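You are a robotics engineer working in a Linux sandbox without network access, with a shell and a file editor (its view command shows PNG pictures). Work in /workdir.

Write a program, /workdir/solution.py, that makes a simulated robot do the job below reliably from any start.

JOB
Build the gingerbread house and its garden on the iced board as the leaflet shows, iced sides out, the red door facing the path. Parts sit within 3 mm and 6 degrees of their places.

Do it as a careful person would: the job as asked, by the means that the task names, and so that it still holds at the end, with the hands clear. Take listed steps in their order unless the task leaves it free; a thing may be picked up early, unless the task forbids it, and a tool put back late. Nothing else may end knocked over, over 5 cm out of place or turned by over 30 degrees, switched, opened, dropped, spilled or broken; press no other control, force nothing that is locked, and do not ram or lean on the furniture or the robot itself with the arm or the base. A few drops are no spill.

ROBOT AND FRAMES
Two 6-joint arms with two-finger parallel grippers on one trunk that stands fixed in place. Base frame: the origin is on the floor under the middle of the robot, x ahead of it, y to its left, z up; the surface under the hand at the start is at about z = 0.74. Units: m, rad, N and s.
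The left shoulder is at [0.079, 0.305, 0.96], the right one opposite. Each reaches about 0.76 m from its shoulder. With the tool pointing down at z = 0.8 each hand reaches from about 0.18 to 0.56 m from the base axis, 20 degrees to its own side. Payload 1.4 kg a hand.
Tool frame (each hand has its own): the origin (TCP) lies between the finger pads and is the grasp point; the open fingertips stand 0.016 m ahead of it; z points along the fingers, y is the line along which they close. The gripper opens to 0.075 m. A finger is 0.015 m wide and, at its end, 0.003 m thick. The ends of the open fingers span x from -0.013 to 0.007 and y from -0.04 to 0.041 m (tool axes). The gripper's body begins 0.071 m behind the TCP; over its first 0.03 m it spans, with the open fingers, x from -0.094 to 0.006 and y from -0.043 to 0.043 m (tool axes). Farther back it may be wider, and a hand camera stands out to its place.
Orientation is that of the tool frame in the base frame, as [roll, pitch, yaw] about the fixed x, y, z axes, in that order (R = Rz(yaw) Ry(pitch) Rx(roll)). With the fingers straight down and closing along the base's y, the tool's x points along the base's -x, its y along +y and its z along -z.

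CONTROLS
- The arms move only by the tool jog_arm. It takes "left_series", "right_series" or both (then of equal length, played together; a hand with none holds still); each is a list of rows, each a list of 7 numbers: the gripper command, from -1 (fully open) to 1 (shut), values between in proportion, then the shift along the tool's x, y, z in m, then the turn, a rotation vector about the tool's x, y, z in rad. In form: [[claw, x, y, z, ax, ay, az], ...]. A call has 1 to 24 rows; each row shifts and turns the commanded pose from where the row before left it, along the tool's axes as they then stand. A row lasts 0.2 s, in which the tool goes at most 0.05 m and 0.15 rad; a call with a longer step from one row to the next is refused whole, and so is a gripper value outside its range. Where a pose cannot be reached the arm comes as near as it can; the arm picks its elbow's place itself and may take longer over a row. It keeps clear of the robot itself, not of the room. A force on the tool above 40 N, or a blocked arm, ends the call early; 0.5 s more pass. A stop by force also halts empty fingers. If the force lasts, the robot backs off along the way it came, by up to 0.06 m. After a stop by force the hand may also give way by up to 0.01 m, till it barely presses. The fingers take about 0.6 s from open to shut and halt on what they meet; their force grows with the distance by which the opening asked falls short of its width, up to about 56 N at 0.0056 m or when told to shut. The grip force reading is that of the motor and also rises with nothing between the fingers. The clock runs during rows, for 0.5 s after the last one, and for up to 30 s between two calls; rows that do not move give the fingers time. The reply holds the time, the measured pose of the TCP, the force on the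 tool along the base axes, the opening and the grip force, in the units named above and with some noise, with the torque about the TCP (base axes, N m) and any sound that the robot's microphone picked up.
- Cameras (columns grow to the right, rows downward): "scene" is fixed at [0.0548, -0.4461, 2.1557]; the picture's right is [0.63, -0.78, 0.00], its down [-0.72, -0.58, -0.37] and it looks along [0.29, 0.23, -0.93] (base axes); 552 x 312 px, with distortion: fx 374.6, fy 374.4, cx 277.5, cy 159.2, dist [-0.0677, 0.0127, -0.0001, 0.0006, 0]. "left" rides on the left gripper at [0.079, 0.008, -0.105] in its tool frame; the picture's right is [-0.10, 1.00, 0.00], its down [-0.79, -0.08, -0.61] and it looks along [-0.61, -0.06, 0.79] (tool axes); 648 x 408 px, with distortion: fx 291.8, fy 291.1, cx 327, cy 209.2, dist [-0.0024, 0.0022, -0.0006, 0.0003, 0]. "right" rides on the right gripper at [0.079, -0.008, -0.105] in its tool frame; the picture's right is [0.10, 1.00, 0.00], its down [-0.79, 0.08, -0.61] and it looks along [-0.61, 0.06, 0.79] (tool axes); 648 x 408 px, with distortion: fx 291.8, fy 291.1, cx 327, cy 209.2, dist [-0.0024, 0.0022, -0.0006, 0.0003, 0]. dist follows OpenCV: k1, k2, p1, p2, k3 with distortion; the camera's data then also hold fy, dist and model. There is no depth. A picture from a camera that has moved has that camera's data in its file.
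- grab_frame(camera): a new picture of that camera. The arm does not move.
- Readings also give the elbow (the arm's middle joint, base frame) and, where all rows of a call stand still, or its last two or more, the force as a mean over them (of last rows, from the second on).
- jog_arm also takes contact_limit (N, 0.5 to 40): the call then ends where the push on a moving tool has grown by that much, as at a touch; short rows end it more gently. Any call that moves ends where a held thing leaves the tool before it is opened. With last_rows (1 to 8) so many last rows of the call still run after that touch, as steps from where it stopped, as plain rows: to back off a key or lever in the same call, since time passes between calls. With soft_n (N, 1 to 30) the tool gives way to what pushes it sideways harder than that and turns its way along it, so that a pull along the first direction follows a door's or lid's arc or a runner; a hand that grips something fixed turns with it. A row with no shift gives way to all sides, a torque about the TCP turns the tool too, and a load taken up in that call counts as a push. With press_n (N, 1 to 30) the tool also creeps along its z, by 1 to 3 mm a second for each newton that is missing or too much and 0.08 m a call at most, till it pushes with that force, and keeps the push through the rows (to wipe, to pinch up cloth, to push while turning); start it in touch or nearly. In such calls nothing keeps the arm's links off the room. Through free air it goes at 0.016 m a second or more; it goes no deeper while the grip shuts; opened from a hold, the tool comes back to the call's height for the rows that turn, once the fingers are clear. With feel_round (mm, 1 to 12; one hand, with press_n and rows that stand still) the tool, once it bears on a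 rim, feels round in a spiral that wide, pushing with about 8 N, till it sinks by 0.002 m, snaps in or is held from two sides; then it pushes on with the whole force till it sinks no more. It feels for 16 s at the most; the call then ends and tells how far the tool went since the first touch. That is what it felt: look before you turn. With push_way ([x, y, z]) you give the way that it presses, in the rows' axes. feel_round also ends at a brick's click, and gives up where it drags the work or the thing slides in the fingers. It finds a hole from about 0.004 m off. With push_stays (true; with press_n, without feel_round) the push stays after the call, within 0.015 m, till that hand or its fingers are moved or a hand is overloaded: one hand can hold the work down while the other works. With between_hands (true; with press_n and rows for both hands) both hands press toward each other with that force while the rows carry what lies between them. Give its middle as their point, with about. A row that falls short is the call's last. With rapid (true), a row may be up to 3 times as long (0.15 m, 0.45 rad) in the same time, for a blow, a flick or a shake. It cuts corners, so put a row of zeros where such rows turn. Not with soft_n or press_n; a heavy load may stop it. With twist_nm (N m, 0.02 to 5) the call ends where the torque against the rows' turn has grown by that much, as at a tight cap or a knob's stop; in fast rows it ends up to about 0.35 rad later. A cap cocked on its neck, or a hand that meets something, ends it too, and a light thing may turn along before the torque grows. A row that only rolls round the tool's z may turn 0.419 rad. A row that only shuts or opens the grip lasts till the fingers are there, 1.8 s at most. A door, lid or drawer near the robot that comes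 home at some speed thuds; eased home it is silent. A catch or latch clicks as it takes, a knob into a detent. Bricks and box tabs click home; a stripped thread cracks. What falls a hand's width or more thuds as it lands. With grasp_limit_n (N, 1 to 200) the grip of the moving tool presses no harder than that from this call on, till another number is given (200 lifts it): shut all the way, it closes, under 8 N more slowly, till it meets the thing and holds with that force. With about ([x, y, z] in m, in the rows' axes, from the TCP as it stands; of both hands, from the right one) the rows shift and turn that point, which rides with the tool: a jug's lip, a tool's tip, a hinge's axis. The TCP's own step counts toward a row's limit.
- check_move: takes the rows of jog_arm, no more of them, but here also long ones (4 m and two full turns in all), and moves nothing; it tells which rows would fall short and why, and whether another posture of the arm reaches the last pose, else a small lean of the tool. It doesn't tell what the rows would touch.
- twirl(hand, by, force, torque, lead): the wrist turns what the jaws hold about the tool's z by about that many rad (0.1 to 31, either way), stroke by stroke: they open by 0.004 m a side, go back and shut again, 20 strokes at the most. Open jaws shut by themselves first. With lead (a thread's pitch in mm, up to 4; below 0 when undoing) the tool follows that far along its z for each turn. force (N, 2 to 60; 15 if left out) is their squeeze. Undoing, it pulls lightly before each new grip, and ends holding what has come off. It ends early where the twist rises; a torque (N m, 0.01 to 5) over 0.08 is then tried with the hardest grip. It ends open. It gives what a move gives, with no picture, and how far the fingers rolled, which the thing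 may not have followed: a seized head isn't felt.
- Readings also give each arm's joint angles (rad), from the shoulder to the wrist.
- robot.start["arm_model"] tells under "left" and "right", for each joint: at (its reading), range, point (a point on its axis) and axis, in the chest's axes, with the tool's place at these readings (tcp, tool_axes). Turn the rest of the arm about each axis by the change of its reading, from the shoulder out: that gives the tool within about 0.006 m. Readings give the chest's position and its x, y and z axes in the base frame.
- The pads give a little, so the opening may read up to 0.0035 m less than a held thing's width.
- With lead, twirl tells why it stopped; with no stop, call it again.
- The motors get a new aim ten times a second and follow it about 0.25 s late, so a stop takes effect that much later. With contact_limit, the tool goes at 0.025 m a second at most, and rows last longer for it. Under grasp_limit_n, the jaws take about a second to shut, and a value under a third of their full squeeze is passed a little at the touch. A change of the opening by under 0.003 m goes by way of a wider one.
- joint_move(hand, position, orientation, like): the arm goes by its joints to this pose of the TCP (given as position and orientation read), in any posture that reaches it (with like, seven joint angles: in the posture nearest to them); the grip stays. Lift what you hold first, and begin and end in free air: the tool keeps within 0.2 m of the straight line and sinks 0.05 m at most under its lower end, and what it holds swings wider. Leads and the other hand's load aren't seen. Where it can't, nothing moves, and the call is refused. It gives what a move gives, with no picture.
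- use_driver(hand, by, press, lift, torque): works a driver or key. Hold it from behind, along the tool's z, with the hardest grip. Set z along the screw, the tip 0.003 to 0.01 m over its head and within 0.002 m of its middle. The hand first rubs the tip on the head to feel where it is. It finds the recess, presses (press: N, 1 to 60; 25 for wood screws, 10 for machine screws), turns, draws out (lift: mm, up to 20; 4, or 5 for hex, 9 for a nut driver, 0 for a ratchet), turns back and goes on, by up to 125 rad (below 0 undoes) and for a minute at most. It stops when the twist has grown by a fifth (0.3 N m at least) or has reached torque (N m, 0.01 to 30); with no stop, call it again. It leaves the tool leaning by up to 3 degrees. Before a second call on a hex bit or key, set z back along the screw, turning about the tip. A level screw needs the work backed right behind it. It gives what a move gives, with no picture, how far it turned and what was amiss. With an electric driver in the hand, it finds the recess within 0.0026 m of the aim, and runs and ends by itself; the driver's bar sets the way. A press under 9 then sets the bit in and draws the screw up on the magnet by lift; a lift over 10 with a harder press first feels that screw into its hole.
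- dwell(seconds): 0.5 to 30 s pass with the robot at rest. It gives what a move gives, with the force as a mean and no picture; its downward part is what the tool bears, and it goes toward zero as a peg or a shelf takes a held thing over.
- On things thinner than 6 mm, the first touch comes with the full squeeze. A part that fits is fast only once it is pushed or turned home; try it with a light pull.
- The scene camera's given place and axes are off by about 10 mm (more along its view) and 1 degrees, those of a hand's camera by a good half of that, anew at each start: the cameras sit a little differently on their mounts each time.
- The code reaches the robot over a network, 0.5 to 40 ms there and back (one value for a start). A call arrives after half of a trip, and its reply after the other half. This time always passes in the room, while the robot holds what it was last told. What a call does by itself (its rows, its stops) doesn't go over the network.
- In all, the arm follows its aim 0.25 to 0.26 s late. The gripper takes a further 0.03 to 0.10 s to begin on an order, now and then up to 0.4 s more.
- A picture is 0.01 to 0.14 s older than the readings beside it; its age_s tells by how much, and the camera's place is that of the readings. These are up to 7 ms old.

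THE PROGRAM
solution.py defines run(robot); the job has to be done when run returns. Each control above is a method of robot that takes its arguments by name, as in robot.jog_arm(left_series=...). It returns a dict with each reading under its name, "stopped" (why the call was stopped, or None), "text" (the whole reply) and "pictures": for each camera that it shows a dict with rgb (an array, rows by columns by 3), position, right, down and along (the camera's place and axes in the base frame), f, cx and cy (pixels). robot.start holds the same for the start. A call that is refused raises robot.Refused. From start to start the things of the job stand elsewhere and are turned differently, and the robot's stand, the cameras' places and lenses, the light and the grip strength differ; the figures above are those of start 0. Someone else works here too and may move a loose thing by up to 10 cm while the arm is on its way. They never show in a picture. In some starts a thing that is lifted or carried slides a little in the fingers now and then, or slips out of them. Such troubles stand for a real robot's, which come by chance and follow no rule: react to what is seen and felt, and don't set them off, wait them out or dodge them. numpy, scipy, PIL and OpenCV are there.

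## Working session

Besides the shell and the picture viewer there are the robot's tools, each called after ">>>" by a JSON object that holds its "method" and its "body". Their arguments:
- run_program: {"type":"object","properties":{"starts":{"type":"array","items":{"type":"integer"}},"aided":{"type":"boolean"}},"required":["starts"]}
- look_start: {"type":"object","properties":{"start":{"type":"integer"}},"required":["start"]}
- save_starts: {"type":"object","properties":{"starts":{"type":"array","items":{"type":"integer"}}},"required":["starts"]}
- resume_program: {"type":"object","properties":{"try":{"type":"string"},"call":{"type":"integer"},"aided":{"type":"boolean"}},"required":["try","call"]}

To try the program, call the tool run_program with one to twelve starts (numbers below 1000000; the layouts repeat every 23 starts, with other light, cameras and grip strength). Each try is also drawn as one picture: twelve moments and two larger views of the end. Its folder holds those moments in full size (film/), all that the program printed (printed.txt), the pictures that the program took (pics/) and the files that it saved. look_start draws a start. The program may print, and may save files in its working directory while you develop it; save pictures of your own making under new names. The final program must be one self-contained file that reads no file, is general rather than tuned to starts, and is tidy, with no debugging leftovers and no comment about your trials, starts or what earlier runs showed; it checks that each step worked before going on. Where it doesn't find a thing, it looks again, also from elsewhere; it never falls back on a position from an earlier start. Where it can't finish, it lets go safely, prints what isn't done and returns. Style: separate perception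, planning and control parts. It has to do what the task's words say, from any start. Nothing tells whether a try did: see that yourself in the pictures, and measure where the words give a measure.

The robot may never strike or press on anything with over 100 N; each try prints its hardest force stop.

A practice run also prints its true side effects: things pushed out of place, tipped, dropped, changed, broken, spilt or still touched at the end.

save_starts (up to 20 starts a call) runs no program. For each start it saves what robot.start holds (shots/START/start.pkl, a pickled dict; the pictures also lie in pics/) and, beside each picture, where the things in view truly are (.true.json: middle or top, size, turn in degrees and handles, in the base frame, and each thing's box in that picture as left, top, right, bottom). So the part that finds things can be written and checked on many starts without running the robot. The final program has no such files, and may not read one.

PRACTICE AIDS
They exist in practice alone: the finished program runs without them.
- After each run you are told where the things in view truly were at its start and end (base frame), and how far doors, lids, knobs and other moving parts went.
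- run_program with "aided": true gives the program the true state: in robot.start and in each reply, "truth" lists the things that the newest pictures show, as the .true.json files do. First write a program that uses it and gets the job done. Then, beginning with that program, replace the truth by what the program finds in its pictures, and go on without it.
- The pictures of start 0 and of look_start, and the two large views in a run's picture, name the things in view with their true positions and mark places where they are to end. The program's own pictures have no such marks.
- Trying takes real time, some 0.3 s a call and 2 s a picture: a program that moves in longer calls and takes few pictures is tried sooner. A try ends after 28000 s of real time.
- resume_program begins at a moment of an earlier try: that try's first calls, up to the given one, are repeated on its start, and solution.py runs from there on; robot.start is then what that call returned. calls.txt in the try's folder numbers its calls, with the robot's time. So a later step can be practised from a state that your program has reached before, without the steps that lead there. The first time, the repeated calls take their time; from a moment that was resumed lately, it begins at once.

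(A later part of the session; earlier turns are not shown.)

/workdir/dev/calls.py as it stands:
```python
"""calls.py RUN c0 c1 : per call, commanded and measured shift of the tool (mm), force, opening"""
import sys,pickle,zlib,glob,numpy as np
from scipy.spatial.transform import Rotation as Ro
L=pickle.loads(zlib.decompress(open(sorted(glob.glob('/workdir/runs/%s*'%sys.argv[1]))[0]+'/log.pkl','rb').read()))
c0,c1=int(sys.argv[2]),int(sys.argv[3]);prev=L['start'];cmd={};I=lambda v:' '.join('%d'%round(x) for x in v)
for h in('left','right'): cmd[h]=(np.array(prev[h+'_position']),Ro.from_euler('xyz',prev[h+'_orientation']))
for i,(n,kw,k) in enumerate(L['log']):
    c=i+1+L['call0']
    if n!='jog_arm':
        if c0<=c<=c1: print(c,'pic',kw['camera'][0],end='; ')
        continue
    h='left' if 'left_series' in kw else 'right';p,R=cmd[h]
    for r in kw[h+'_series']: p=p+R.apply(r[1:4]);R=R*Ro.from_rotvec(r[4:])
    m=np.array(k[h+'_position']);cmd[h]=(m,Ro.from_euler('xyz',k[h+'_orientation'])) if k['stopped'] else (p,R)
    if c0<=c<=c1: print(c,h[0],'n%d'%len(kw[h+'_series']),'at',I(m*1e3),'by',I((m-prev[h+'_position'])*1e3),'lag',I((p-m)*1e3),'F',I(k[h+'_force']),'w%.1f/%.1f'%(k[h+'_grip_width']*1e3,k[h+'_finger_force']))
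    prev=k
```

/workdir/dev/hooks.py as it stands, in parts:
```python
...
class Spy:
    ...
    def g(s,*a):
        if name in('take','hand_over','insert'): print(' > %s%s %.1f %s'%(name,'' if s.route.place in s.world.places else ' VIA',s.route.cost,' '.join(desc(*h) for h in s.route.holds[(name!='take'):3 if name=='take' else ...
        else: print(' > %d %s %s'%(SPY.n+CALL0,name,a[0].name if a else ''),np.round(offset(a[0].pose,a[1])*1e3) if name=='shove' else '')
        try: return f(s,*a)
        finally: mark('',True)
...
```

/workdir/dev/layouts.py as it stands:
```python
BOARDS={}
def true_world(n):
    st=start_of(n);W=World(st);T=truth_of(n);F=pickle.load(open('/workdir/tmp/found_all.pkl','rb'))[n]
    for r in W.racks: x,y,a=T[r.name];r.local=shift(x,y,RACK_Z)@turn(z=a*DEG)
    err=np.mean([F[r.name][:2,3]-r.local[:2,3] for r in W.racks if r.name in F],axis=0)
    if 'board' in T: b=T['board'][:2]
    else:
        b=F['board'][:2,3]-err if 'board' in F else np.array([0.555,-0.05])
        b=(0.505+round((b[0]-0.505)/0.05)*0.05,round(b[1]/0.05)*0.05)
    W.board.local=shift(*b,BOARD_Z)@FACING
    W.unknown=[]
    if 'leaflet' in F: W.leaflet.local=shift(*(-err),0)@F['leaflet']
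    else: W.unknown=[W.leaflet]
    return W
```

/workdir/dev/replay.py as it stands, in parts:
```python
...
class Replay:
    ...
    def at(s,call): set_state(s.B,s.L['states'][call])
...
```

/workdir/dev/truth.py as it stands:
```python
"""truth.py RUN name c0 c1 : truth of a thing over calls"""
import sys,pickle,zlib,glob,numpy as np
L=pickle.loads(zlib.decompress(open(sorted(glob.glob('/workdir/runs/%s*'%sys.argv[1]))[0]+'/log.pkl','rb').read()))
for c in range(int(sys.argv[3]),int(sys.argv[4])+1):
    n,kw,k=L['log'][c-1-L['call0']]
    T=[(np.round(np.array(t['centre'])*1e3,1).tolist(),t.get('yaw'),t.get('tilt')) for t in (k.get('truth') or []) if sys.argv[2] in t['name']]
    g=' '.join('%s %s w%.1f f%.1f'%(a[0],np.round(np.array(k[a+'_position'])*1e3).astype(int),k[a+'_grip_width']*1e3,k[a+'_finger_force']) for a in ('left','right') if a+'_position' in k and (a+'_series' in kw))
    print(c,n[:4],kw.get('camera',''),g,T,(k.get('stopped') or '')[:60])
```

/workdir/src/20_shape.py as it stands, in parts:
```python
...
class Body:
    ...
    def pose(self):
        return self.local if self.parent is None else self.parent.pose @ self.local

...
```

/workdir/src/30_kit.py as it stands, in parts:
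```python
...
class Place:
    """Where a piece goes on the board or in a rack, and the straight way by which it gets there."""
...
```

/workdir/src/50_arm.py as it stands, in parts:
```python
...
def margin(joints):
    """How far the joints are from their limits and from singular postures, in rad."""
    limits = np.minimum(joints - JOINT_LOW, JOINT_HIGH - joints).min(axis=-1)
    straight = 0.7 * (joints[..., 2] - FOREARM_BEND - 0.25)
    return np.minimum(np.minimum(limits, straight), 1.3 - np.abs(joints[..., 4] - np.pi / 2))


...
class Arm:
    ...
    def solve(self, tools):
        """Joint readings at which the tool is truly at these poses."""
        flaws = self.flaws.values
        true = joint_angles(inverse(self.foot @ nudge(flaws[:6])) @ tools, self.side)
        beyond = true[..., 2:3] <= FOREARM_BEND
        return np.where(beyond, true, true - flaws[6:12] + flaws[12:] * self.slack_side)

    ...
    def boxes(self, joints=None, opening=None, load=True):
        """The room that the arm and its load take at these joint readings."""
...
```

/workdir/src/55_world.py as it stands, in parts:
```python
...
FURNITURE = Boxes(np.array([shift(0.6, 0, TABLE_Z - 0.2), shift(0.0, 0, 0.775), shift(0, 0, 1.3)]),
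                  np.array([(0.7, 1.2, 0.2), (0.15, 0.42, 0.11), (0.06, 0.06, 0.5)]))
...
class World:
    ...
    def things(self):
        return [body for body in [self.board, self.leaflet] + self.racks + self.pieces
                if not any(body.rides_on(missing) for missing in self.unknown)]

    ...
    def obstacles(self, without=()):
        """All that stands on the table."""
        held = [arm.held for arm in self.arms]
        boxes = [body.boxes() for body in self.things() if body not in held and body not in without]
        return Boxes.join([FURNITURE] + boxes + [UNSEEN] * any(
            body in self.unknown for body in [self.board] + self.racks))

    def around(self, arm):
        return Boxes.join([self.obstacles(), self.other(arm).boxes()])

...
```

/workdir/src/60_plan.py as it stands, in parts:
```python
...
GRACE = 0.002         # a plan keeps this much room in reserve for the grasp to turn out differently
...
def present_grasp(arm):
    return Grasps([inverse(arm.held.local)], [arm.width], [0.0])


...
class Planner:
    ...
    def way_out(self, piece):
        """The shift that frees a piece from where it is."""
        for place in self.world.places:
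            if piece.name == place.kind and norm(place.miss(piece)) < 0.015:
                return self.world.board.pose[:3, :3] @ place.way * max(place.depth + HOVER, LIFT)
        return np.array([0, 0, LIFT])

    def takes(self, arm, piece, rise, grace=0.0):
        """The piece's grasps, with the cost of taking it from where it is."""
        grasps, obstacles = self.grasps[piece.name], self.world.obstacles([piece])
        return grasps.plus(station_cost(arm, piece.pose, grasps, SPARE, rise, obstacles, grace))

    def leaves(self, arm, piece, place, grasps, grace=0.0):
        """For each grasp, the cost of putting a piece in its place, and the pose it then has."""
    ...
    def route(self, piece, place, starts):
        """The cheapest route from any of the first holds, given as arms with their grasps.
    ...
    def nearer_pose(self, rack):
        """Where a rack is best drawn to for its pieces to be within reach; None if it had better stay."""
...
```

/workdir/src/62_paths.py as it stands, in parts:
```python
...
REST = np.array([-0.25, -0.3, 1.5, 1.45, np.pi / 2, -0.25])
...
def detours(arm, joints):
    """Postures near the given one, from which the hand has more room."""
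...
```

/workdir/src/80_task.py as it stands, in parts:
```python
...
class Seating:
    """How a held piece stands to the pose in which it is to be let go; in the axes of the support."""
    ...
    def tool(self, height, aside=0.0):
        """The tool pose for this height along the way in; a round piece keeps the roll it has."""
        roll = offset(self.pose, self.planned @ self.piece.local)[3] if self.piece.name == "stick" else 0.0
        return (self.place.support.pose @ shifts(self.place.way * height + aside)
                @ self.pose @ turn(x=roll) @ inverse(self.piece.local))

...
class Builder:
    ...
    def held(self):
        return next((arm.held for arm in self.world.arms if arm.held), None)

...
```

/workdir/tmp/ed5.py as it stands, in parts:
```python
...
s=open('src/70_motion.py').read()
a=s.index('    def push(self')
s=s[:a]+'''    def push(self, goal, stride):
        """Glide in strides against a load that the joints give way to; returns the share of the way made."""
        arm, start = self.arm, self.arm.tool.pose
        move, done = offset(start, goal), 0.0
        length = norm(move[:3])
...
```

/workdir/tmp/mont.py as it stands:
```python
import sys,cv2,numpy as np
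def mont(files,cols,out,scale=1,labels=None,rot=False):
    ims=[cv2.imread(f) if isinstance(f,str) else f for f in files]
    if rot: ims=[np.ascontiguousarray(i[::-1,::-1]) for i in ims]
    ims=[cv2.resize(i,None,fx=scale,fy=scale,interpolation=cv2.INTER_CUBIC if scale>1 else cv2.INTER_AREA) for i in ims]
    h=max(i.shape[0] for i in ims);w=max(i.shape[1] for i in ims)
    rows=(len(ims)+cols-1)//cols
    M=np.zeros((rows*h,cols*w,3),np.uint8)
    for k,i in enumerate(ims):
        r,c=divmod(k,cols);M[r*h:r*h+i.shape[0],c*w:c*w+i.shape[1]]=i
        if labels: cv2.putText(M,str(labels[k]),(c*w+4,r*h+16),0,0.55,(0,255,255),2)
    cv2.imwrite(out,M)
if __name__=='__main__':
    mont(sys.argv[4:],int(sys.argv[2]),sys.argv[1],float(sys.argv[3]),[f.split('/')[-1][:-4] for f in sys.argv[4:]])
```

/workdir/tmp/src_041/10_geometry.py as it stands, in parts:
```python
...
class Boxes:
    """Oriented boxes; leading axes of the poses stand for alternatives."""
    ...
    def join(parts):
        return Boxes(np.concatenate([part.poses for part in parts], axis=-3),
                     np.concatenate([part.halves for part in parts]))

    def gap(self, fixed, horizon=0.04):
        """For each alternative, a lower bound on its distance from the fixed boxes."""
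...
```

```bash
cd /workdir && for a in "33 window 72 88" "33 door 255 268" "32 window 86 100" "42 door 90 106" "43 window 109 125" "30 window 40 55"; do set -- $a; echo "== $a"; python3 dev/truth.py 049_start$1 $2 $3 $4 | cut -c1-150 | awk 'NR==1||/grab/||/jog/' | sed 's/jog_ //' ; done 2>&1 | head -110
```

```text
== 33 window 72 88
72 grab left  [([566.0, -49.0, 819.0], 90.0, 14)] 
73 grab right  [([566.0, -49.0, 819.0], 90.0, 14)] 
74  l [574  -3 806] w15.0 f0.1 [([566.0, -49.0, 818.0], 90.0, 14)] 
75  l [570  -5 804] w15.0 f0.1 [([566.0, -49.0, 818.0], 90.0, 15)] 
76  l [570  -5 803] w15.0 f0.0 [([567.0, -49.0, 818.0], 90.0, 14)] 
77  l [570  -6 806] w15.0 f0.1 [([567.0, -49.0, 818.0], 90.0, 14)] 
78  l [571  -5 806] w26.9 f0.1 [([567.0, -49.0, 818.0], 90.0, 13)] 
79  l [568  -3 803] w26.8 f0.1 [([565.0, -49.0, 818.0], 90.0, 16)] 
80  l [568  -3 803] w26.9 f0.2 [([565.0, -49.0, 818.0], 90.0, 16)] 
81  l [568  -4 805] w26.9 f0.1 [([565.0, -49.0, 818.0], 90.0, 15)] 
82  l [568  -5 805] w26.9 f0.0 [([565.0, -49.0, 818.0], 90.0, 16)] 
83  l [568  -4 805] w14.0 f0.6 [([562.0, -49.0, 817.0], 90.0, 19)] 
84  l [552  13 838] w13.9 f0.1 [([561.0, -49.0, 818.0], 90.0, 20)] 
85 grab left  [([561.0, -49.0, 818.0], 90.0, 20)] 
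86 grab right  [([561.0, -49.0, 818.0], 90.0, 19)] 
87  r [ 272 -367 1125] w75.0 f0.2 [([561.0, -49.0, 818.0], 90.0, 19)] 
88  l [412  31 922] w13.9 f0.1 [([561.0, -49.0, 818.0], 90.0, 19)] 
== 33 door 255 268
255 grab left  [([482.0, -51.0, 820.0], -89.0, 18)] 
256 grab right  [([482.0, -51.0, 820.0], -89.0, 18)] 
257  l [ 486 -110  819] w14.9 f0.0 [([483.0, -51.0, 818.0], -90.0, 18)] 
258  l [ 484 -111  819] w14.9 f0.1 [([483.0, -51.0, 818.0], -90.0, 18)] 
259  l [ 484 -110  818] w26.8 f0.1 [([485.0, -50.0, 818.0], -90.0, 15)] 
260  l [ 483 -111  818] w27.0 f0.2 [([483.0, -51.0, 818.0], -90.0, 18)] 
261  l [ 484 -110  818] w27.0 f0.1 [([483.0, -51.0, 818.0], -90.0, 18)] 
262  l [ 483 -110  819] w27.1 f0.0 [([485.0, -51.0, 818.0], -90.0, 16)] 
263  l [ 483 -110  819] w27.1 f0.0 [([485.0, -51.0, 818.0], -90.0, 16)] 
264  l [ 483 -110  819] w13.9 f0.3 [([481.0, -50.0, 817.0], -90.0, 20)] 
265  l [462 -99 852] w13.9 f0.1 [([478.0, -50.0, 817.0], -90.0, 23)] 
266 grab left  [([478.0, -50.0, 817.0], -90.0, 23)] 
267 grab right  [([478.0, -50.0, 817.0], -90.0, 23)] 
268  l [410  28 923] w13.9 f0.0 [([474.0, -50.0, 816.0], -90.0, 27)] 
== 32 window 86 100
86 grab left  [([563.0, 0.0, 818.0], 90.0, 18)] 
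87 grab right  [([563.0, 0.0, 818.0], 90.0, 18)] 
88  l [567  39 830] w14.7 f0.1 [([564.0, 0.0, 818.0], 90.0, 17)] 
89  l [566  36 828] w14.7 f0.0 [([564.0, 0.0, 818.0], 90.0, 17)] 
90  l [566  37 828] w14.7 f0.1 [([564.0, 0.0, 818.0], 90.0, 17)] 
91  l [566  37 829] w14.7 f0.2 [([564.0, 0.0, 818.0], 90.0, 17)] 
92  l [564  38 827] w14.7 f0.0 [([564.0, 0.0, 818.0], 90.0, 17)] 
93  l [563  38 827] w27.0 f0.0 [([564.0, 0.0, 818.0], 90.0, 17)] 
94  l [559  38 824] w27.0 f0.0 [([563.0, -1.0, 818.0], 90.0, 17)] 
95  l [561  37 828] w27.0 f0.0 [([563.0, -1.0, 818.0], 90.0, 17)] 
96  l [561  37 828] w14.0 f0.1 [([562.0, -1.0, 818.0], 90.0, 19)] 
97  l [541  37 866] w14.0 f0.1 [([560.0, -1.0, 818.0], 90.0, 21)] 
98 grab left  [([560.0, -1.0, 818.0], 90.0, 21)] 
99 grab right  [([560.0, -1.0, 818.0], 90.0, 21)] 
100  l [472  57 930] w14.0 f0.1 [([560.0, -1.0, 818.0], 90.0, 21)] 
== 42 door 90 106
90 grab left  [([535.0, -50.0, 819.0], -90.0, 15)] 
91 grab right  [([535.0, -50.0, 819.0], -90.0, 15)] 
92  l [537 -14 831] w14.9 f0.0 [([535.0, -50.0, 818.0], -90.0, 15)] 
93  l [535 -15 826] w14.9 f0.0 [([535.0, -50.0, 818.0], -90.0, 15)] 
94  l [536 -13 828] w14.9 f0.1 [([535.0, -50.0, 818.0], -90.0, 15)] 
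95  l [536 -14 829] w14.9 f0.1 [([535.0, -50.0, 818.0], -90.0, 15)] 
96  l [537 -14 830] w14.9 f0.1 [([535.0, -50.0, 818.0], -90.0, 15)] 
97  l [537 -14 827] w26.9 f0.0 [([535.0, -50.0, 818.0], -90.0, 15)] 
98  l [533 -16 821] w26.9 f0.1 [([535.0, -50.0, 818.0], -90.0, 15)] 
99  l [534 -14 823] w26.9 f0.0 [([535.0, -50.0, 818.0], -90.0, 15)] 
100  l [534 -15 824] w26.9 f0.0 [([535.0, -50.0, 818.0], -90.0, 15)] 
101  l [534 -15 824] w26.9 f0.0 [([535.0, -50.0, 818.0], -90.0, 15)] 
102  l [534 -15 823] w14.0 f0.2 [([533.0, -50.0, 818.0], -90.0, 17)] 
103  l [517  -5 858] w14.0 f0.6 [([532.0, -50.0, 818.0], -90.0, 19)] 
104 grab left  [([532.0, -50.0, 818.0], -90.0, 19)] 
105 grab right  [([532.0, -50.0, 818.0], -90.0, 19)] 
106  r [ 430 -257  976] w75.2 f0.0 [([532.0, -50.0, 818.0], -90.0, 19)] 
== 43 window 109 125
109 grab left  [([566.0, -99.0, 819.0], 90.0, 14)] 
110 grab right  [([566.0, -99.0, 819.0], 90.0, 14)] 
111  l [573 -50 798] w14.4 f0.0 [([567.0, -99.0, 818.0], 90.0, 14)] 
112  l [571 -52 796] w14.4 f0.1 [([567.0, -99.0, 818.0], 90.0, 13)] 
113  l [572 -54 800] w14.4 f0.0 [([567.0, -99.0, 818.0], 90.0, 13)] 
114  l [571 -53 796] w14.4 f0.1 [([567.0, -99.0, 818.0], 90.0, 13)] 
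115  l [574 -55 805] w14.4 f0.2 [([567.0, -99.0, 818.0], 90.0, 13)] 
116  l [574 -55 805] w26.6 f0.1 [([567.0, -99.0, 818.0], 90.0, 13)] 
117  l [571 -54 800] w26.6 f0.1 [([567.0, -99.0, 818.0], 90.0, 13)] 
118  l [572 -55 801] w26.6 f0.0 [([567.0, -99.0, 818.0], 90.0, 13)] 
119  l [571 -55 801] w26.6 f0.1 [([567.0, -99.0, 818.0], 90.0, 13)] 
120  l [573 -57 806] w26.6 f0.0 [([567.0, -99.0, 818.0], 90.0, 13)] 
121  l [573 -56 805] w20.9 f0.0 [([567.0, -99.0, 818.0], 90.0, 13)] 
122  l [557 -27 833] w20.9 f0.2 [([567.0, -99.0, 818.0], 90.0, 14)] 
123 grab left  [([567.0, -99.0, 818.0], 90.0, 14)] 
124 grab right  [([567.0, -99.0, 818.0], 90.0, 14)] 
125  l [438  13 944] w20.9 f0.0 [([567.0, -99.0, 818.0], 90.0, 14)] 
== 30 window 40 55
40 grab left  [([619.0, 51.0, 818.0], 90.0, 12)] 
41 grab right  [([619.0, 51.0, 818.0], 90.0, 12)] 
42  l [620  78 814] w15.0 f0.0 [([619.0, 50.0, 818.0], 90.0, 12)] 
43  l [628  79 812] w15.0 f0.8 [([625.0, 50.0, 815.0], 90.0, 5)] 
44  l [627  80 813] w15.0 f0.0 [([625.0, 50.0, 815.0], 90.0, 6)] 
45  l [628  80 815] w15.1 f0.4 [([626.0, 50.0, 815.0], 90.0, 5)] 
46  l [628  79 816] w27.2 f0.1 [([626.0, 50.0, 815.0], 90.0, 5)] 
47  l [626  75 811] w27.2 f0.0 [([625.0, 50.0, 815.0], 90.0, 6)] 
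48  l [628  79 810] w27.2 f0.0 [([624.0, 50.0, 815.0], 90.0, 6)] 
49  l [627  80 811] w27.2 f0.2 [([624.0, 50.0, 815.0], 90.0, 6)] 
50  l [626  78 811] w27.2 f0.1 [([624.0, 50.0, 815.0], 90.0, 6)] 
51  l [626  79 810] w37.1 f0.1 [([624.0, 50.0, 815.0], 90.0, 6)] 
52  l [616 113 834] w37.1 f0.0 [([624.0, 50.0, 815.0], 90.0, 6)] 
53 grab left  [([624.0, 50.0, 815.0], 90.0, 6)] 
54 grab right  [([624.0, 50.0, 815.0], 90.0, 6)] 
55  l [464 118 939] w37.1 f0.0 [([624.0, 50.0, 815.0], 90.0, 6)] 
```

```bash
cd /workdir && cat > tmp/k9.py <<'E'
exec(open('/workdir/dev/lib.py').read());exec(open('/workdir/dev/layouts.py').read())
PL=None
def d(a,g):
    P=g.poses;v=lambda x:''.join('%+d'%round(10*c) for c in x);t=P[:3]@(0,0,.0145,1)*1e3;return '%s(%.0f,%.0f z%s c%.1f)'%(a.name[0],t[0],t[2],v(P[[0,2],2]),g.costs)
Place.ways_in=lambda s:[s]
for n in map(int,sys.argv[1:]):
    W=true_world(n)
    if PL is None: PL=Planner(W)
    PL.world=W;line=[];t=time.time();back={}
    for pl in W.places[:2]:
        P=[p for p in W.pieces if p.name==pl.kind and p.parent is not W.board]
        if min(map(PL.reach_cost,P))>1.5:
            rack=P[0].parent;g=PL.nearer_pose(rack)
            if g is not None: rack.local=g
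        R=min((PL.route(p,pl,[(a,PL.takes(a,p,PL.way_out(p))) for a in W.arms]) for p in P),key=lambda r:r.cost);p=R.piece
        line.append('%4.1f:'%R.cost+''.join(d(*h) for h in R.holds));p.parent=W.board;p.local=pl.pose;pl.piece=p
    print('%2d'%n,W.board.pose[:2,3],*line,flush=True)
E
(python3 tmp/k9.py 0 1 2 3 4 5 6 7 8 9 10 11 > tmp/k8a.txt 2>&1 & python3 tmp/k9.py 12 13 14 15 16 17 18 19 20 21 22 > tmp/k8b.txt 2>&1; wait); cat tmp/k8a.txt tmp/k8b.txt
```

```text
 0 [ 0.505 -0.15 ] 11.4:r(7,60 z-9-5 c0.4)l(28,30 z+0+10 c0.3)r(-23,24 z+5-9 c1.9) 10.1:l(31,19 z-3-10 c0.6)r(-8,21 z+7+7 c0.2)l(-2,65 z+9-5 c0.4)
 1 [ 0.555 -0.05 ]  inf:  1.0:l(-17,37 z+7-7 c0.5)
 2 [ 0.505 -0.1  ]  9.9:l(56,22 z+0-10 c3.1)r(-45,17 z+9-5 c2.4)  0.6:l(-17,37 z+7-7 c0.5)
 3 [0.555 0.   ]  inf:  9.7:l(24,47 z-3-10 c0.4)r(-8,21 z+7+7 c0.2)l(-8,57 z+7-7 c0.5)
 4 [ 0.505 -0.15 ] 11.9:r(19,51 z-9-5 c0.8)l(0,11 z+0+10 c0.4)r(-23,24 z+5-9 c1.9)  5.4:l(-23,24 z+5-9 c0.9)r(17,37 z-7-7 c0.3)
 5 [0.505 0.   ] 10.5:l(33,66 z+5-9 c1.1)r(-18,28 z+3+10 c0.2)l(12,47 z-9-5 c0.4)  0.6:l(-23,24 z+5-9 c0.4)
 6 [0.505 0.   ]  8.4:l(56,22 z+0-10 c2.4)r(-45,25 z+9-5 c1.5)  0.6:l(-23,24 z+5-9 c0.4)
 7 [0.555 0.05 ]  inf:  9.7:l(2,65 z-9-5 c0.4)r(28,30 z+0+10 c0.3)l(-17,37 z+7-7 c0.4)
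 8 [0.505 0.   ]  5.7:l(23,38 z-5-9 c0.9)r(-17,47 z+7-7 c0.6)  1.0:l(-31,19 z+3-10 c0.7)
 9 [0.505 0.   ]  6.3:l(31,19 z-3-10 c0.8)r(-42,13 z+7-7 c1.2)  1.0:l(-31,19 z+3-10 c0.7)
10 [ 0.505 -0.05 ]  5.7:l(7,65 z-3-10 c0.8)r(-22,44 z+9-5 c0.6)  8.5:l(-56,22 z+0-10 c2.1)r(45,33 z-9-5 c1.9)
11 [0.505 0.05 ]  6.1:l(23,24 z-5-9 c0.7)r(-22,44 z+9-5 c0.7)  9.8:l(2,65 z-9-5 c0.5)r(28,30 z+0+10 c0.3)l(-17,37 z+7-7 c0.4)
12 [ 0.505 -0.05 ]  5.7:l(31,19 z-3-10 c0.6)r(-7,60 z+9-5 c0.6)  0.6:l(-23,24 z+5-9 c0.4)
13 [ 0.505 -0.05 ] 10.1:l(-24,47 z+3-10 c0.4)r(8,21 z-7+7 c0.2)l(19,51 z-9-5 c0.7)  0.5:l(-17,37 z+7-7 c0.3)
14 [ 0.505 -0.05 ]  5.2:l(23,24 z-5-9 c0.5)r(-12,47 z+9-5 c0.4)  2.8:l(-51,13 z+3-10 c1.7)
15 [ 0.505 -0.05 ]  5.5:l(22,66 z-3-10 c0.9)r(-12,47 z+9-5 c0.4)  0.8:l(-15,52 z+5-9 c0.5)
16 [ 0.555 -0.15 ]  inf:  1.3:r(22,44 z-9-5 c1.0)
17 [ 0.555 -0.1  ]  inf:  1.4:l(13,80 z+9-5 c0.9)
18 [ 0.505 -0.05 ] 12.0:l(-19,59 z+5-9 c0.7)r(-12,7 z+10+3 c0.5)l(23,42 z-7-7 c1.9)  0.4:l(-17,37 z+7-7 c0.3)
19 [ 0.555 -0.05 ]  inf:  5.7:l(-22,66 z+3-10 c1.1)r(12,47 z-9-5 c0.4)
20 [ 0.505 -0.1  ] 11.0:r(7,78 z-10-3 c1.4)l(28,30 z+0+10 c0.3)r(-17,37 z+7-7 c0.7)  8.3:l(-56,22 z+0-10 c1.8)r(45,33 z-9-5 c2.0)
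21 [ 0.505 -0.05 ]  2.0:l(42,23 z-7-7 c1.3)  1.4:r(19,59 z-9-5 c1.1)
22 [ 0.505 -0.1  ]  9.2:l(56,22 z+0-10 c1.6)r(-12,55 z+9-5 c2.1)  0.7:l(-8,57 z+7-7 c0.5)
```

```bash
cd /workdir && cat dev/replay.py && grep -n -B4 -m1 "no free way" runs/049_start32/notes.txt | cut -c1-200 && cat > tmp/s5.py <<'E'
exec(open('/workdir/dev/replay.py').read())
R=Replay('049_start32');W=R.W;B=R.B
cs=sorted(R.L['states']);print(cs[-12:])
E
python3 tmp/s5.py
```

```text
"""Offline: restore a run's fit and draw it.  exec(open('dev/replay.py').read()); R=Replay('025')"""
exec(open('/workdir/dev/lib.py').read())
sys.path.insert(0,'/workdir/dev')
import zlib
from pic import pics_of
_h=open('/workdir/dev/hooks.py').read()
exec(_h[_h.index('def all_bodies'):_h.index('def mark')])
_PL=[]
class Replay:
    def __init__(s,run):
        s.dir,s.L,s.P=pics_of(run);st=copy.deepcopy(s.L['start'])
        for c,p in st['pictures'].items():
            f=s.dir+'/pics/000_%s.png'%c
            p['rgb']=cv2.imread(f)[:,:,::-1].copy() if _g.glob(f) else np.zeros(p['rgb'],np.uint8)
        class R: start=st
        s.B=Builder(R);s.W=s.B.world
    def reply(s,call): return s.L['log'][call-1-s.L['call0']][2]
    def view(s,call,cam=None):
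        W=s.W
        if call==0:
            cam=cam or 'scene';p=s.B.start['pictures'][cam]
        else:
            name,kw,k=s.L['log'][call-1-s.L['call0']];cam=kw['camera']
            p=dict(k['pictures'][cam],rgb=cv2.imread(s.P[call])[:,:,::-1].copy())
        return View(p,{'scene':W.overhead,'left':W.arms[0].camera,'right':W.arms[1].camera}[cam],W.bodies())
    def at(s,call): set_state(s.B,s.L['states'][call])
    def before_fit(s,i):
        f=s.L['fits'][i];S=dict(f['state']);c=S['cov']
        if c.ndim==1:
            n=int((np.sqrt(8*len(c)+1)-1)/2);M=np.zeros((n,n));M[np.triu_indices(n)]=c;S['cov']=M+M.T-np.diag(M.diagonal())
        set_state(s.B,S);L=all_bodies(s.W)
        return [s.view(*v) for v in f['views']],[L[k] for k in f['wanted']],f['stages']
    def fit(s,i):
        V,wanted,stages=s.before_fit(i);F=Fit(s.W.belief,V,wanted,stages);F.accept();return F
def crop(I,box,scale=1):
    x0,y0,x1,y1=[int(v*scale) for v in box];return I[y0:y1,x0:x1]
def photo(v):
    I=np.clip(v.photo,0,255).astype(np.uint8)[:,:,::-1];return np.ascontiguousarray(I[::-1,::-1] if v.size[0]>600 else I)
def outline(v,s=4,bodies=None):
    """photo enlarged, with the model's face borders"""
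    w=v.but(lens=scaled_lens(v.lens,s/2),size=(v.size[0]*s//2,v.size[1]*s//2));D=Drawing(w,1);F=D.faces
    I=cv2.resize(np.clip(v.photo,0,255).astype(np.uint8)[:,:,::-1],None,fx=s,fy=s,interpolation=cv2.INTER_CUBIC)
    key=D.bodies[F]*100+D.paints[F]
    e=np.zeros(F.shape,bool);e[1:]|=key[1:]!=key[:-1];e[:,1:]|=key[:,1:]!=key[:,:-1]
    I[e]=(0.4*I[e]+0.6*np.array([255,255,0])).astype(np.uint8)
    return np.ascontiguousarray(I[::-1,::-1]) if v.size[0]>600 else I
83- s570(-1.0 -0.3 19.2) p571(-2.4 2.7 11.8)F4 p573(-0.5 0.8 8.8)F2 p574(-0.5 0.4 -0.6)F3 s576(-0.1 0.3 -0.5) placed580(1.3 0.3 -0.7)
84-== call 580 t=921 real=1123 right cane
85- > take 0.9 r(w7 3,60 z-5+0-9 y+0-10+0 c0.6)
86- > insert 0.3 
87:Trying again: no free way for the right arm.
[526, 545, 562, 580, 593, 594, 595, 596, 597, 610, 636, 638]
```

```bash
cd /workdir && cat > tmp/s5.py <<'E'
exec(open('/workdir/dev/replay.py').read())
R=Replay('049_start32');W=R.W;B=R.B
R.at(593)
arm=W.arms[1];pl=W.places[9];print(arm.joints,W.arms[0].joints,arm.held.name)
costs,poses=B.planner.leaves(arm,arm.held,pl,present_grasp(arm),GRACE);S=Seating(arm,pl,poses[0])
hov=arm.solve(np.array([S.tool(pl.depth+g) for g in (0.04,.03,.02,.012)]))
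print(costs,margin(hov),arm.boxes(hov).gap(W.obstacles()),arm.boxes(hov).gap(W.arms[0].boxes()))
print('now',arm.boxes().gap(W.around(arm)),hov[0])
def who(q):
    b=arm.boxes(q);return min([(round(float(Boxes(b.poses[i:i+1],b.halves[i:i+1]).gap(o))*1e3,1),n,i) for i in range(len(b.halves)) for n,o in [(t.name,t.boxes()) for t in W.things() if t is not arm.held]+[('furn',FURNITURE),('other',W.arms[0].boxes())]])
print(who(arm.joints),[who(q) for q in detours(arm,arm.joints)]);print([who(q) for q in detours(arm,hov[0])])
print([who(q) for q in np.linspace(REST,hov[0],8)])
print([who(q) for q in np.linspace(arm.joints,REST,8)])
E
python3 tmp/s5.py; python3 dev/calls.py 049_start32 590 598
```

```text
[ 0.041  0.678  1.479  1.081  1.062 -1.751] [ 1.019  0.31   2.096 -0.05   2.132  0.504] tall tree
[0.264] [0.209 0.237 0.262 0.28 ] [0.002 0.002 0.003 0.008] [-0.016 -0.016 -0.016 -0.017]
now 0.010582426291037384 [ 0.708  0.985  0.789  0.977  1.174 -0.745]
(10.6, 'garden rack', 28) [(27.1, 'furn', 0), (17.9, 'small tree', 22), (27.3, 'furn', 0), (26.8, 'furn', 0), (28.5, 'furn', 0), (31.9, 'furn', 0), (33.5, 'furn', 0), (28.6, 'furn', 0), (29.5, 'furn', 0)]
[(-27.6, 'other', 2), (-4.5, 'other', 2), (3.2, 'other', 2), (12.5, 'other', 8), (8.2, 'other', 23), (-23.9, 'other', 11), (12.0, 'other', 2), (18.5, 'other', 4)]
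[(32.4, 'furn', 0), (37.4, 'furn', 0), (38.6, 'furn', 0), (33.2, 'furn', 0), (29.3, 'furn', 0), (26.9, 'furn', 0), (-11.8, 'roof', 28), (-15.6, 'other', 2)]
[(10.6, 'garden rack', 28), (18.8, 'small tree', 22), (30.2, 'furn', 0), (33.2, 'furn', 0), (37.1, 'furn', 0), (40.0, 'board', 0), (36.1, 'furn', 0), (32.4, 'furn', 0)]
590 r n2 at 465 -240 816 by -1 0 0 lag 1 0 0 F -1 0 0 w6.8/5.2
591 r n4 at 466 -240 822 by 1 0 6 lag 3 0 11 F 1 -1 -2 w6.8/4.9
592 r n4 at 466 -240 832 by 0 0 9 lag 0 0 8 F 0 0 0 w6.8/4.8
593 r n4 at 466 -240 840 by -1 0 8 lag 3 0 11 F 0 0 -2 w6.8/5.5
594 l n20 at 274 366 1126 by -78 406 243 lag -3 -1 3 F 2 0 -1 w75.0/0.0
595 l n2 at 277 367 1123 by 2 1 -4 lag 0 -1 -3 F -1 0 0 w75.0/0.1
596 l n2 at 275 367 1124 by -2 0 2 lag -3 -2 3 F 0 0 0 w75.0/0.0
597 l n2 at 275 367 1125 by 0 0 0 lag -2 -1 2 F 1 0 0 w75.0/0.1
598 l n24 at 363 -142 891 by 88 -509 -233 lag 2 -4 -1 F -2 2 0 w75.0/0.0
```

```bash
cd /workdir && for s in 23 24 27 29 30 40 42 43 49 62; do echo "=== $s"; awk '/right tree$/{f=1} f' runs/049_start$s/notes.txt | grep -v -E "^==|REJ|locate|shove|MISSING" | sed -E 's/TRACK FAILED +fit([0-9]+) [A-Z] [0-9lr ]+: (fence [0-9/.]+).*/FAIL\1 \2/; s/ +/ /g' | tr '\n' ' ' | cut -c1-1100; echo; done
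```

```text
=== 23
 > take 1.5 r(w7 -10,21 z+3+0-10 y+0-10+0 c1.0)  > insert 0.4   s701(-0.4 -1.1 21.0) p702(0.6 -0.6 6.9)F1 p703(0.5 -0.7 0.7)F4 s705(-0.9 0.0 0.4) placed709(-0.7 0.1 0.2)  > 709 inspect   misses back gable(-0.4 0.5 -0.4) front gable(-0.4 0.2 -0.2) left wall(-1.0 0.7 -0.5) right wall(-1.7 1.0 -0.1) left roof(-1.6 0.8 -0.3) right roof(0.8 1.5 -0.2) ridge(-0.7 1.3 -0.7) left cane(-1.0 0.5 -1.0) right cane(1.3 0.2 -1.0) left tree(-0.4 0.4 -0.6) right tree(-0.7 0.3 -0.3) left fence(-0.9 0.5 0.2)  > take 1.5 r(w7 10,21 z-3+0-10 y+0+10+0 c1.1)  > insert 0.3   s743(-0.2 -1.1 18.3) p744(-0.9 0.3 7.8)F3 p745(-1.1 0.5 -0.7)F3 s747(1.0 0.5 -0.6) placed751(0.9 0.2 0.5)  > 751 inspect   misses back gable(-0.6 0.7 -0.6) front gable(-0.4 0.2 -0.1) left wall(-0.9 0.8 -0.5) right wall(-1.8 1.0 -0.1) left roof(-1.6 0.9 -0.2) right roof(0.8 1.6 -0.3) ridge(-0.6 1.4 -0.6) left cane(-1.1 0.7 -1.2) right cane(1.2 0.2 -1.0) left tree(-0.6 0.5 -0.7) right tree(-0.7 0.4 -0.2) left fence(-1.0 0.6 0.2) right fence(0.6 0.2 0.5) 

=== 24
 > take 2.3 r(w7 22,21 z-5+0-9 y+0-10+0 c1.7)  > insert 0.3   s682(-0.4 2.2 21.0) p683(1.3 -0.5 2.9)F1 s685(0.4 0.2 2.8) p686(-0.1 -0.9 0.3)F4 s688(0.1 0.6 0.4) placed692(0.2 0.5 0.6)  > take 1.8 r(w7 25,21 z-3+0-10 y+0+10+0 c1.2)  > insert 0.5   s718(-2.3 0.8 18.0) p719(-1.2 -0.3 5.6)F2 p720(-1.7 -0.3 1.5)F4 SLID fit175 [ 1 0 4 21 -173 8]  s722(-2.9 1.8 8.7 ~3.2) p724(-2.2 -2.0 10.3)F5 s726(-3.7 -1.3 12.7 ~1.1) > insert 4.0   s734(-0.8 3.0 19.1) p735(-0.0 -1.2 9.8)F5 p737(-0.7 2.5 8.5)F4 FAIL186 fence 72/0.11  s739(-1.4 2.5 8.8) > insert 8.1   > hand_over 10.1 l(w7 -24,5 z+9+0+5 y+0+10+0 c0.1)  > hand_over 5.6 r(w7 25,21 z-3+0-10 y+0-10+0 c1.2)  FAIL198 fence 58/0.38 Trying again: the right hand does not see the fence.  > hand_over 5.8 r(w7 25,21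 z-3+0-10 y+0+10+0 c1.4)  > insert 0.3   s804(-0.7 1.2 19.0) p805(0.0 -0.7 6.0)F3 p806(1.5 -0.4 -0.3)F4 SLID fit204 [ 2 0 3 -3 -209 2]  s808(-1.5 0.4 7.1 ~3.7) p810(1.1 -1.3 4.7)F4 p811(1.0 -0.7 1.4)F4 SLID fit209 [ 2 0 2 -4 -209 -2]  s813(-1.4 0.3 7.1 ~3.7) p815(-2.6 1.1 9.8)F5 p817(0.9 -0.6 1.3)F0 s819(0.7 0.2 2.5) > insert 3.5   s826(-2.7

=== 27
 > take 2.8 r(w7 25,21 z-3+0-10 y+0+10+0 c1.2)  > insert 0.7   s579(-0.4 1.4 17.2) p580(-0.8 0.2 8.0)F3 p581(0.7 0.3 0.4)F5 SLID fit124 [ 2 0 4 10 -197 9]  s583(-1.1 1.0 6.9 ~3.4) p585(1.1 0.7 3.6)F2 p586(0.8 0.8 1.7)F4 SLID fit129 [ 2 0 3 -2 -204 0]  s588(-1.2 0.7 7.1 ~3.5) > insert 5.3   s596(0.0 1.2 18.8) p597(0.1 2.8 12.3)F5 p599(1.2 0.9 4.6)F1 p600(0.6 0.9 1.1)F4 s602(0.2 0.3 0.7) placed606(0.4 0.4 0.6)  > take 1.6 r(w7 10,21 z-3+0-10 y+0+10+0 c1.1)  > insert 0.3   s629(1.3 0.2 17.6) p630(0.9 0.1 3.5)F1 p631(0.2 -0.0 0.7)F4 s633(0.0 0.3 0.6) placed637(-0.2 0.2 0.6)  > 637 inspect   misses back gable(0.2 -0.9 0.1) front gable(-0.5 -0.4 -0.0) left wall(0.7 -0.5 -0.0) right wall(-0.3 -1.0 0.1) left roof(-1.2 -0.1 -0.0) right roof(1.1 0.0 -0.0) ridge(0.2 -0.3 -0.4) left cane(-0.9 0.2 -1.0) right cane(1.3 0.4 -0.8) left tree(0.5 0.2 -0.2) right tree(-0.6 0.5 -0.1) left fence(-0.1 0.3 0.4) right fence(-0.4 0.3 0.5) 

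=== 29
 > take 2.0 r(w7 22,21 z-5+0-9 y+0-10+0 c1.4)  > insert 0.3   s644(-1.6 1.2 20.9) p645(-0.2 -0.3 10.2)F4 p647(-0.4 1.5 10.6)F5 s649(-2.2 1.3 11.5) p651(1.3 -0.7 8.2)F0 p652(0.9 -0.6 0.6)F2 s654(-0.4 0.1 0.9) REVIEW fit158 N 657r 658l: board 1259/0.97, door gable 730/0.79, roof 412/0.90, roof 375/0.95, wall 83/0.82, wall 119/0.49, tall tree 168/0.98, fence 263/0.98, cane 265/0.94, cane 482/0.61, stick 154/0.69 | right hand 1.2/2  placed658(-0.5 0.2 0.9)  > take 1.7 r(w7 25,21 z-3+0-10 y+0-10+0 c1.2)  > insert 0.3   s678(-1.9 0.3 19.2) p679(-1.3 -0.1 9.7)F3 p681(1.0 0.6 7.8)F1 p682(2.0 -0.1 2.1)F4 FAIL167 fence 24/0.79  s684(1.0 0.4 2.4) p686(0.3 0.7 2.2)F5 FAIL171 fence 14/0.57  s688(-1.6 0.6 2.5) p690(-0.2 0.4 1.9)F5 TRACK FAILED fit175 N 691r 692l: board 1646/0.84, door gable 303/0.89, roof 196/0.99, roof 1017/0.86, wall 315/0.86, wall 37/0.57, tall tree 162/1.00, small tree 341/0.84, fence 261/0.94, cane 84/0.88, cane 97/0.92 |   s692(-1.1 0.7 2.3) p694(0.0 -0.7 1.7)F4 FAIL179 fence 23/0.48  s696(-0.8 -0.0 2.1) p698(0.5 -0.6 1.6)F4 TRACK FAILED fit183 N 699r 700l: board 1663/0.85, 

=== 30
 > take 2.0 l(w7 -22,21 z+5+0-9 y+0+10+0 c1.4)  > insert 0.2   s1282(0.5 -1.3 18.3) p1283(0.1 -4.4 9.6)F5 p1285(1.1 -2.0 5.5)F4 FAIL395 fence 102/0.17  s1287(1.2 -1.7 6.5) p1289(1.2 0.2 4.3)F4 p1291(0.4 0.1 -1.1)F1 FAIL399 fence 25/0.00  s1293(-0.1 0.6 -0.3) placed1297(-0.3 0.3 0.5)  > take 2.3 r(w7 -5,21 z-3+0-10 y+0-10+0 c1.6)  > insert 0.4   s1322(-1.3 6.1 25.3) p1323(0.2 5.5 12.2)F4 p1325(-0.3 3.4 10.9)F3 s1327(-1.6 4.2 12.1) p1329(-0.5 2.3 11.2)F4 p1331(-0.5 3.0 11.2)F3 s1333(-2.1 3.5 12.2) p1335(-0.5 2.2 11.6)F3 p1337(0.1 2.0 11.1)F4 s1339(-1.2 2.9 12.2) p1341(-0.6 2.7 11.5)F4 p1343(0.3 2.3 11.2)F3 s1345(-0.9 3.1 12.2) p1347(1.0 2.7 11.8)F4 p1349(-0.6 4.8 12.5)F3 s1351(-1.8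 5.0 12.3) p1353(1.3 3.1 11.6)F3 p1355(-0.8 4.8 12.2)F4 s1357(-1.8 5.5 12.3) p1359(1.0 5.6 11.5)F4 p1361(1.3 3.3 11.2)F3 s1363(0.1 4.3 12.2) p1365(-1.0 5.9 12.2)F5 p1367(0.6 4.0 11.2)F4 s1369(-0.6 4.8 12.1) p1371(0.3 4.3 12.3)F3 p1373(-1.1 6.1 12.1)F3 s1375(-1.8 7.1 12.1)Trying again: the right fence does not go in.  > insert 1.4   s1384(4.1 -1.6 20.5) p1385(3.8 0.1 12.1)F1 p1387(1.6 0.1 11.7)F1 s1389(0.4 0.6

=== 40
 > take 2.0 r(w7 22,21 z-5+0-9 y+0-10+0 c1.4)  > insert 0.4   s722(-1.9 -3.9 18.3) p723(-2.3 -0.7 10.3)F4 p725(0.2 0.1 1.6)F1 s727(0.0 -0.1 1.6) REVIEW fit156 N 730r 731l: board 1148/0.96, door gable 551/0.77, window gable 14/1.00, roof 337/0.94, roof 522/0.97, wall 93/0.49, wall 62/0.66, tall tree 156/0.97, small tree 111/1.00, fence 311/0.95, cane 240/0.91, cane 530/0.66, stick 11/1.00 | right hand 1.7/2, fence 0.8/6  placed731(-0.1 -0.1 0.8)  > take 1.6 r(w7 10,21 z-3+0-10 y+0+10+0 c1.0)  > insert 0.3   s755(-0.0 -1.8 17.6) p756(-0.3 1.3 4.1)F1 p757(-0.3 1.9 1.3)F4 s759(-0.1 0.4 0.6) REVIEW fit163 N 762r 763l: board 1258/0.98, door gable 546/0.89, window gable 13/1.00, roof 352/0.94, roof 1066/0.89, wall 21/0.29, wall 98/0.61, tall tree 124/1.00, small tree 190/0.91, fence 248/0.97, fence 387/0.99, cane 103/0.88, cane 318/0.76, stick 76/0.18 | right hand 1.0/1  placed763(-0.1 0.2 0.5)  > 763 inspect   misses back gable(-0.2 -0.5 -0.8) front gable(0.0 -0.4 -0.0) left wall(1.0 -0.7 -0.4) right wall(-1.4 -0.6 0.4) left roof(-0.7 0.4 -0.1) right roof(1.2 -0.0 -0.3) ridge(0.2 0.6 -0.7)

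=== 42
 > take 2.1 r(w7 22,21 z-5+0-9 y+0-10+0 c1.5)  > insert 0.6   s669(-3.5 -1.0 22.1) p670(-3.3 1.8 11.9)F2 p672(-0.4 0.4 4.2)F1 p673(-0.8 0.5 1.1)F3 s675(-0.6 0.1 1.2) REVIEW fit153 N 678r 679l: board 806/0.92, door gable 667/0.79, roof 578/0.96, roof 523/0.89, wall 131/0.50, wall 133/0.69, tall tree 248/0.97, fence 267/0.97, cane 270/0.85, cane 541/0.63, stick 185/0.79 |   placed679(-0.4 0.1 0.8)  > take 1.7 r(w7 25,21 z-3+0-10 y+0+10+0 c1.1)  > insert 0.4   s707(-2.1 1.6 20.0) p708(-0.8 0.3 5.1)F1 p709(-1.4 -0.4 1.3)F4 s711(0.6 -0.0 0.7) placed715(0.2 -0.1 0.6)  > 715 inspect   misses back gable(-0.8 -0.4 0.1) front gable(-0.7 0.0 0.0) left wall(-1.2 1.2 -0.3) right wall(-1.4 -0.5 0.0) left roof(-1.4 1.6 -0.3) right roof(0.7 -0.4 -0.3) ridge(-0.6 -1.9 -0.7) left cane(-0.9 -0.2 -0.9) right cane(1.4 0.3 -0.8) left tree(-0.4 0.3 -0.4) right tree(0.3 0.3 -0.1) left fence(-0.6 0.1 0.7) right fence(-0.3 -0.1 0.6)  > 724 inspect   misses back gable(-0.9 -1.1 0.3) front gable(-0.7 -0.2 -0.0) left wall(-1.1 1.0 -0.5) right wall(-1.6 -0.8 0.3) left roof(-1.3 1.3 -0.3) right roof(0.6 -0.7 -0.4)

=== 43
 > take 1.7 r(w7 -21,23 z+0+0-10 y+0-10+0 c1.5)  > insert 0.2   s707(0.4 -1.0 19.1) p708(-0.4 0.4 3.8)F1 p709(-0.2 0.9 0.3)F4 s711(-0.3 -0.5 0.5) placed715(-0.3 -0.3 0.5)  > take 1.6 r(w7 25,21 z-3+0-10 y+0+10+0 c1.1)  > insert 0.4   s742(-0.2 -0.6 17.4) p743(0.3 0.1 5.3)F2 p744(0.4 -0.2 1.3)F4 FAIL165 fence 66/0.27  s746(2.9 0.1 1.6) p748(-0.8 1.2 1.7)F5 FAIL169 fence 58/0.24  s750(0.5 0.6 1.7) placed754(0.6 0.6 2.5)  > 754 inspect   misses back gable(0.5 -1.5 -0.0) front gable(-0.1 -0.4 -0.3) left wall(0.7 -1.1 -0.4) right wall(-0.1 -0.1 -0.7) left roof(-0.9 0.4 -0.3) right roof(1.2 -0.2 -0.5) ridge(0.2 0.7 -1.0) left cane(-1.2 0.4 -0.9) right cane(1.1 -0.2 -0.9) left tree(0.2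 -0.0 -0.7) right tree(-0.3 -0.2 -0.4) left fence(-0.3 -0.2 0.4)  UNPLACED right fence fit172 N 762r: board 552/0.99, door gable 124/0.91, window gable 19/0.74, roof 557/0.95, roof 72/0.83, wall 44/0.68, tall tree 41/1.00, small tree 112/0.92, fence 82/0.93, fence 141/0.82, cane 54/0.91, cane 74/0.78, stick 124/0.88 | window gable 0.3/14, roof 0.7/3  > take 1.5 r(w7 25,21 z-3+0-10 y+0+10+0 c1.0)  > insert 0.3 

=== 49
 > take 2.6 l(w7 -22,22 z+7+0-7 y+0+10+0 c2.2)  > insert 0.2   s654(0.1 -0.6 17.9) p655(0.6 -0.0 9.0)F4 p657(-0.6 -1.5 0.6)F2 s659(-1.3 0.1 1.8) p660(-2.0 1.0 0.1)F3 s662(0.5 0.0 1.9 ~0.7) p664(0.0 -0.1 0.0)F5 s666(0.7 -0.0 0.6) placed670(0.7 0.3 0.8)  > take 2.1 r(w7 25,21 z-3+0-10 y+0+10+0 c1.3)  > insert 0.5   SLID fit153 [-1 0 0 8 62 3]  s696(-0.3 3.2 18.8) p697(-1.0 1.2 11.1)F4 p699(-0.0 -0.5 8.4)F2 s701(-0.6 0.6 9.9) p703(0.5 -0.4 7.2)F0 p704(0.3 -1.0 0.7)F4 s706(0.2 -0.2 0.9) placed710(-0.0 -0.2 0.6)  > 710 inspect   misses back gable(-0.2 -0.4 0.2) front gable(-0.2 -0.2 0.2) left wall(0.8 -0.7 0.0) right wall(-1.2 0.2 0.1) left roof(-1.2 -0.1 0.0) right roof(1.1 1.5 -0.2) ridge(-0.1 1.1 -0.7) left cane(-1.0 -0.4 -0.8) right cane(1.4 -0.0 -0.9) left tree(0.7 -0.4 -0.2) right tree(-0.1 0.5 0.0) left fence(0.4 0.1 0.7) right fence(-0.1 -0.1 0.6) 

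=== 62
 > take 2.0 r(w7 -21,23 z+0+0-10 y+0-10+0 c1.5)  > insert 0.4   s691(-1.1 0.4 20.1) p692(0.1 -0.7 11.0)F2 p694(-1.5 2.4 10.8)F3 s696(-2.1 1.6 11.6) p698(0.4 -1.9 11.2)F3 p700(-0.5 0.4 9.6)F2 s702(-1.0 -0.7 10.2) p704(-0.4 0.5 5.5)F1 p705(-0.4 -0.2 0.8)F3 s707(-0.5 -0.7 0.6) placed711(-0.4 -0.1 0.5)  > take 1.8 r(w7 21,23 z+0+0-10 y+0+10+0 c1.5)  > insert 0.2   s737(-0.9 -2.2 18.9) p738(-1.1 0.3 4.1)F2 p739(-1.1 0.5 1.0)F5 s741(0.2 -0.1 0.7) REVIEW fit173 N 744r 745l: board 901/0.90, door gable 764/0.92, roof 780/0.90, roof 143/0.87, wall 119/0.65, wall 23/1.00, small tree 191/0.92, fence 282/0.95, fence 349/0.95, cane 148/0.83, cane 297/0.78, stick 62/0.35 |   placed745(0.0 -0.2 0.6)  > 745 inspect   misses back gable(-0.4 -1.3 -0.1) front gable(-0.7 0.1 -0.0) left wall(-0.1 -0.1 -0.1) right wall(-0.6 0.4 -0.1) left roof(-1.6 -0.2 -0.2) right roof(0.8 -0.1 -0.2) ridge(-0.6 -1.6 -0.3) left cane(-1.1 -0.1 -0.8) right cane(1.3 0.0 -0.7) left tree(0.1 0.4 -0.4) right tree(-0.7 0.2 -0.1) left fence(-0.6 -0.2 0.6) right fence(-0.3 -0.1 0.7)  > 754 inspect   misses back gable(-0.1 -1.4 -0.1
```

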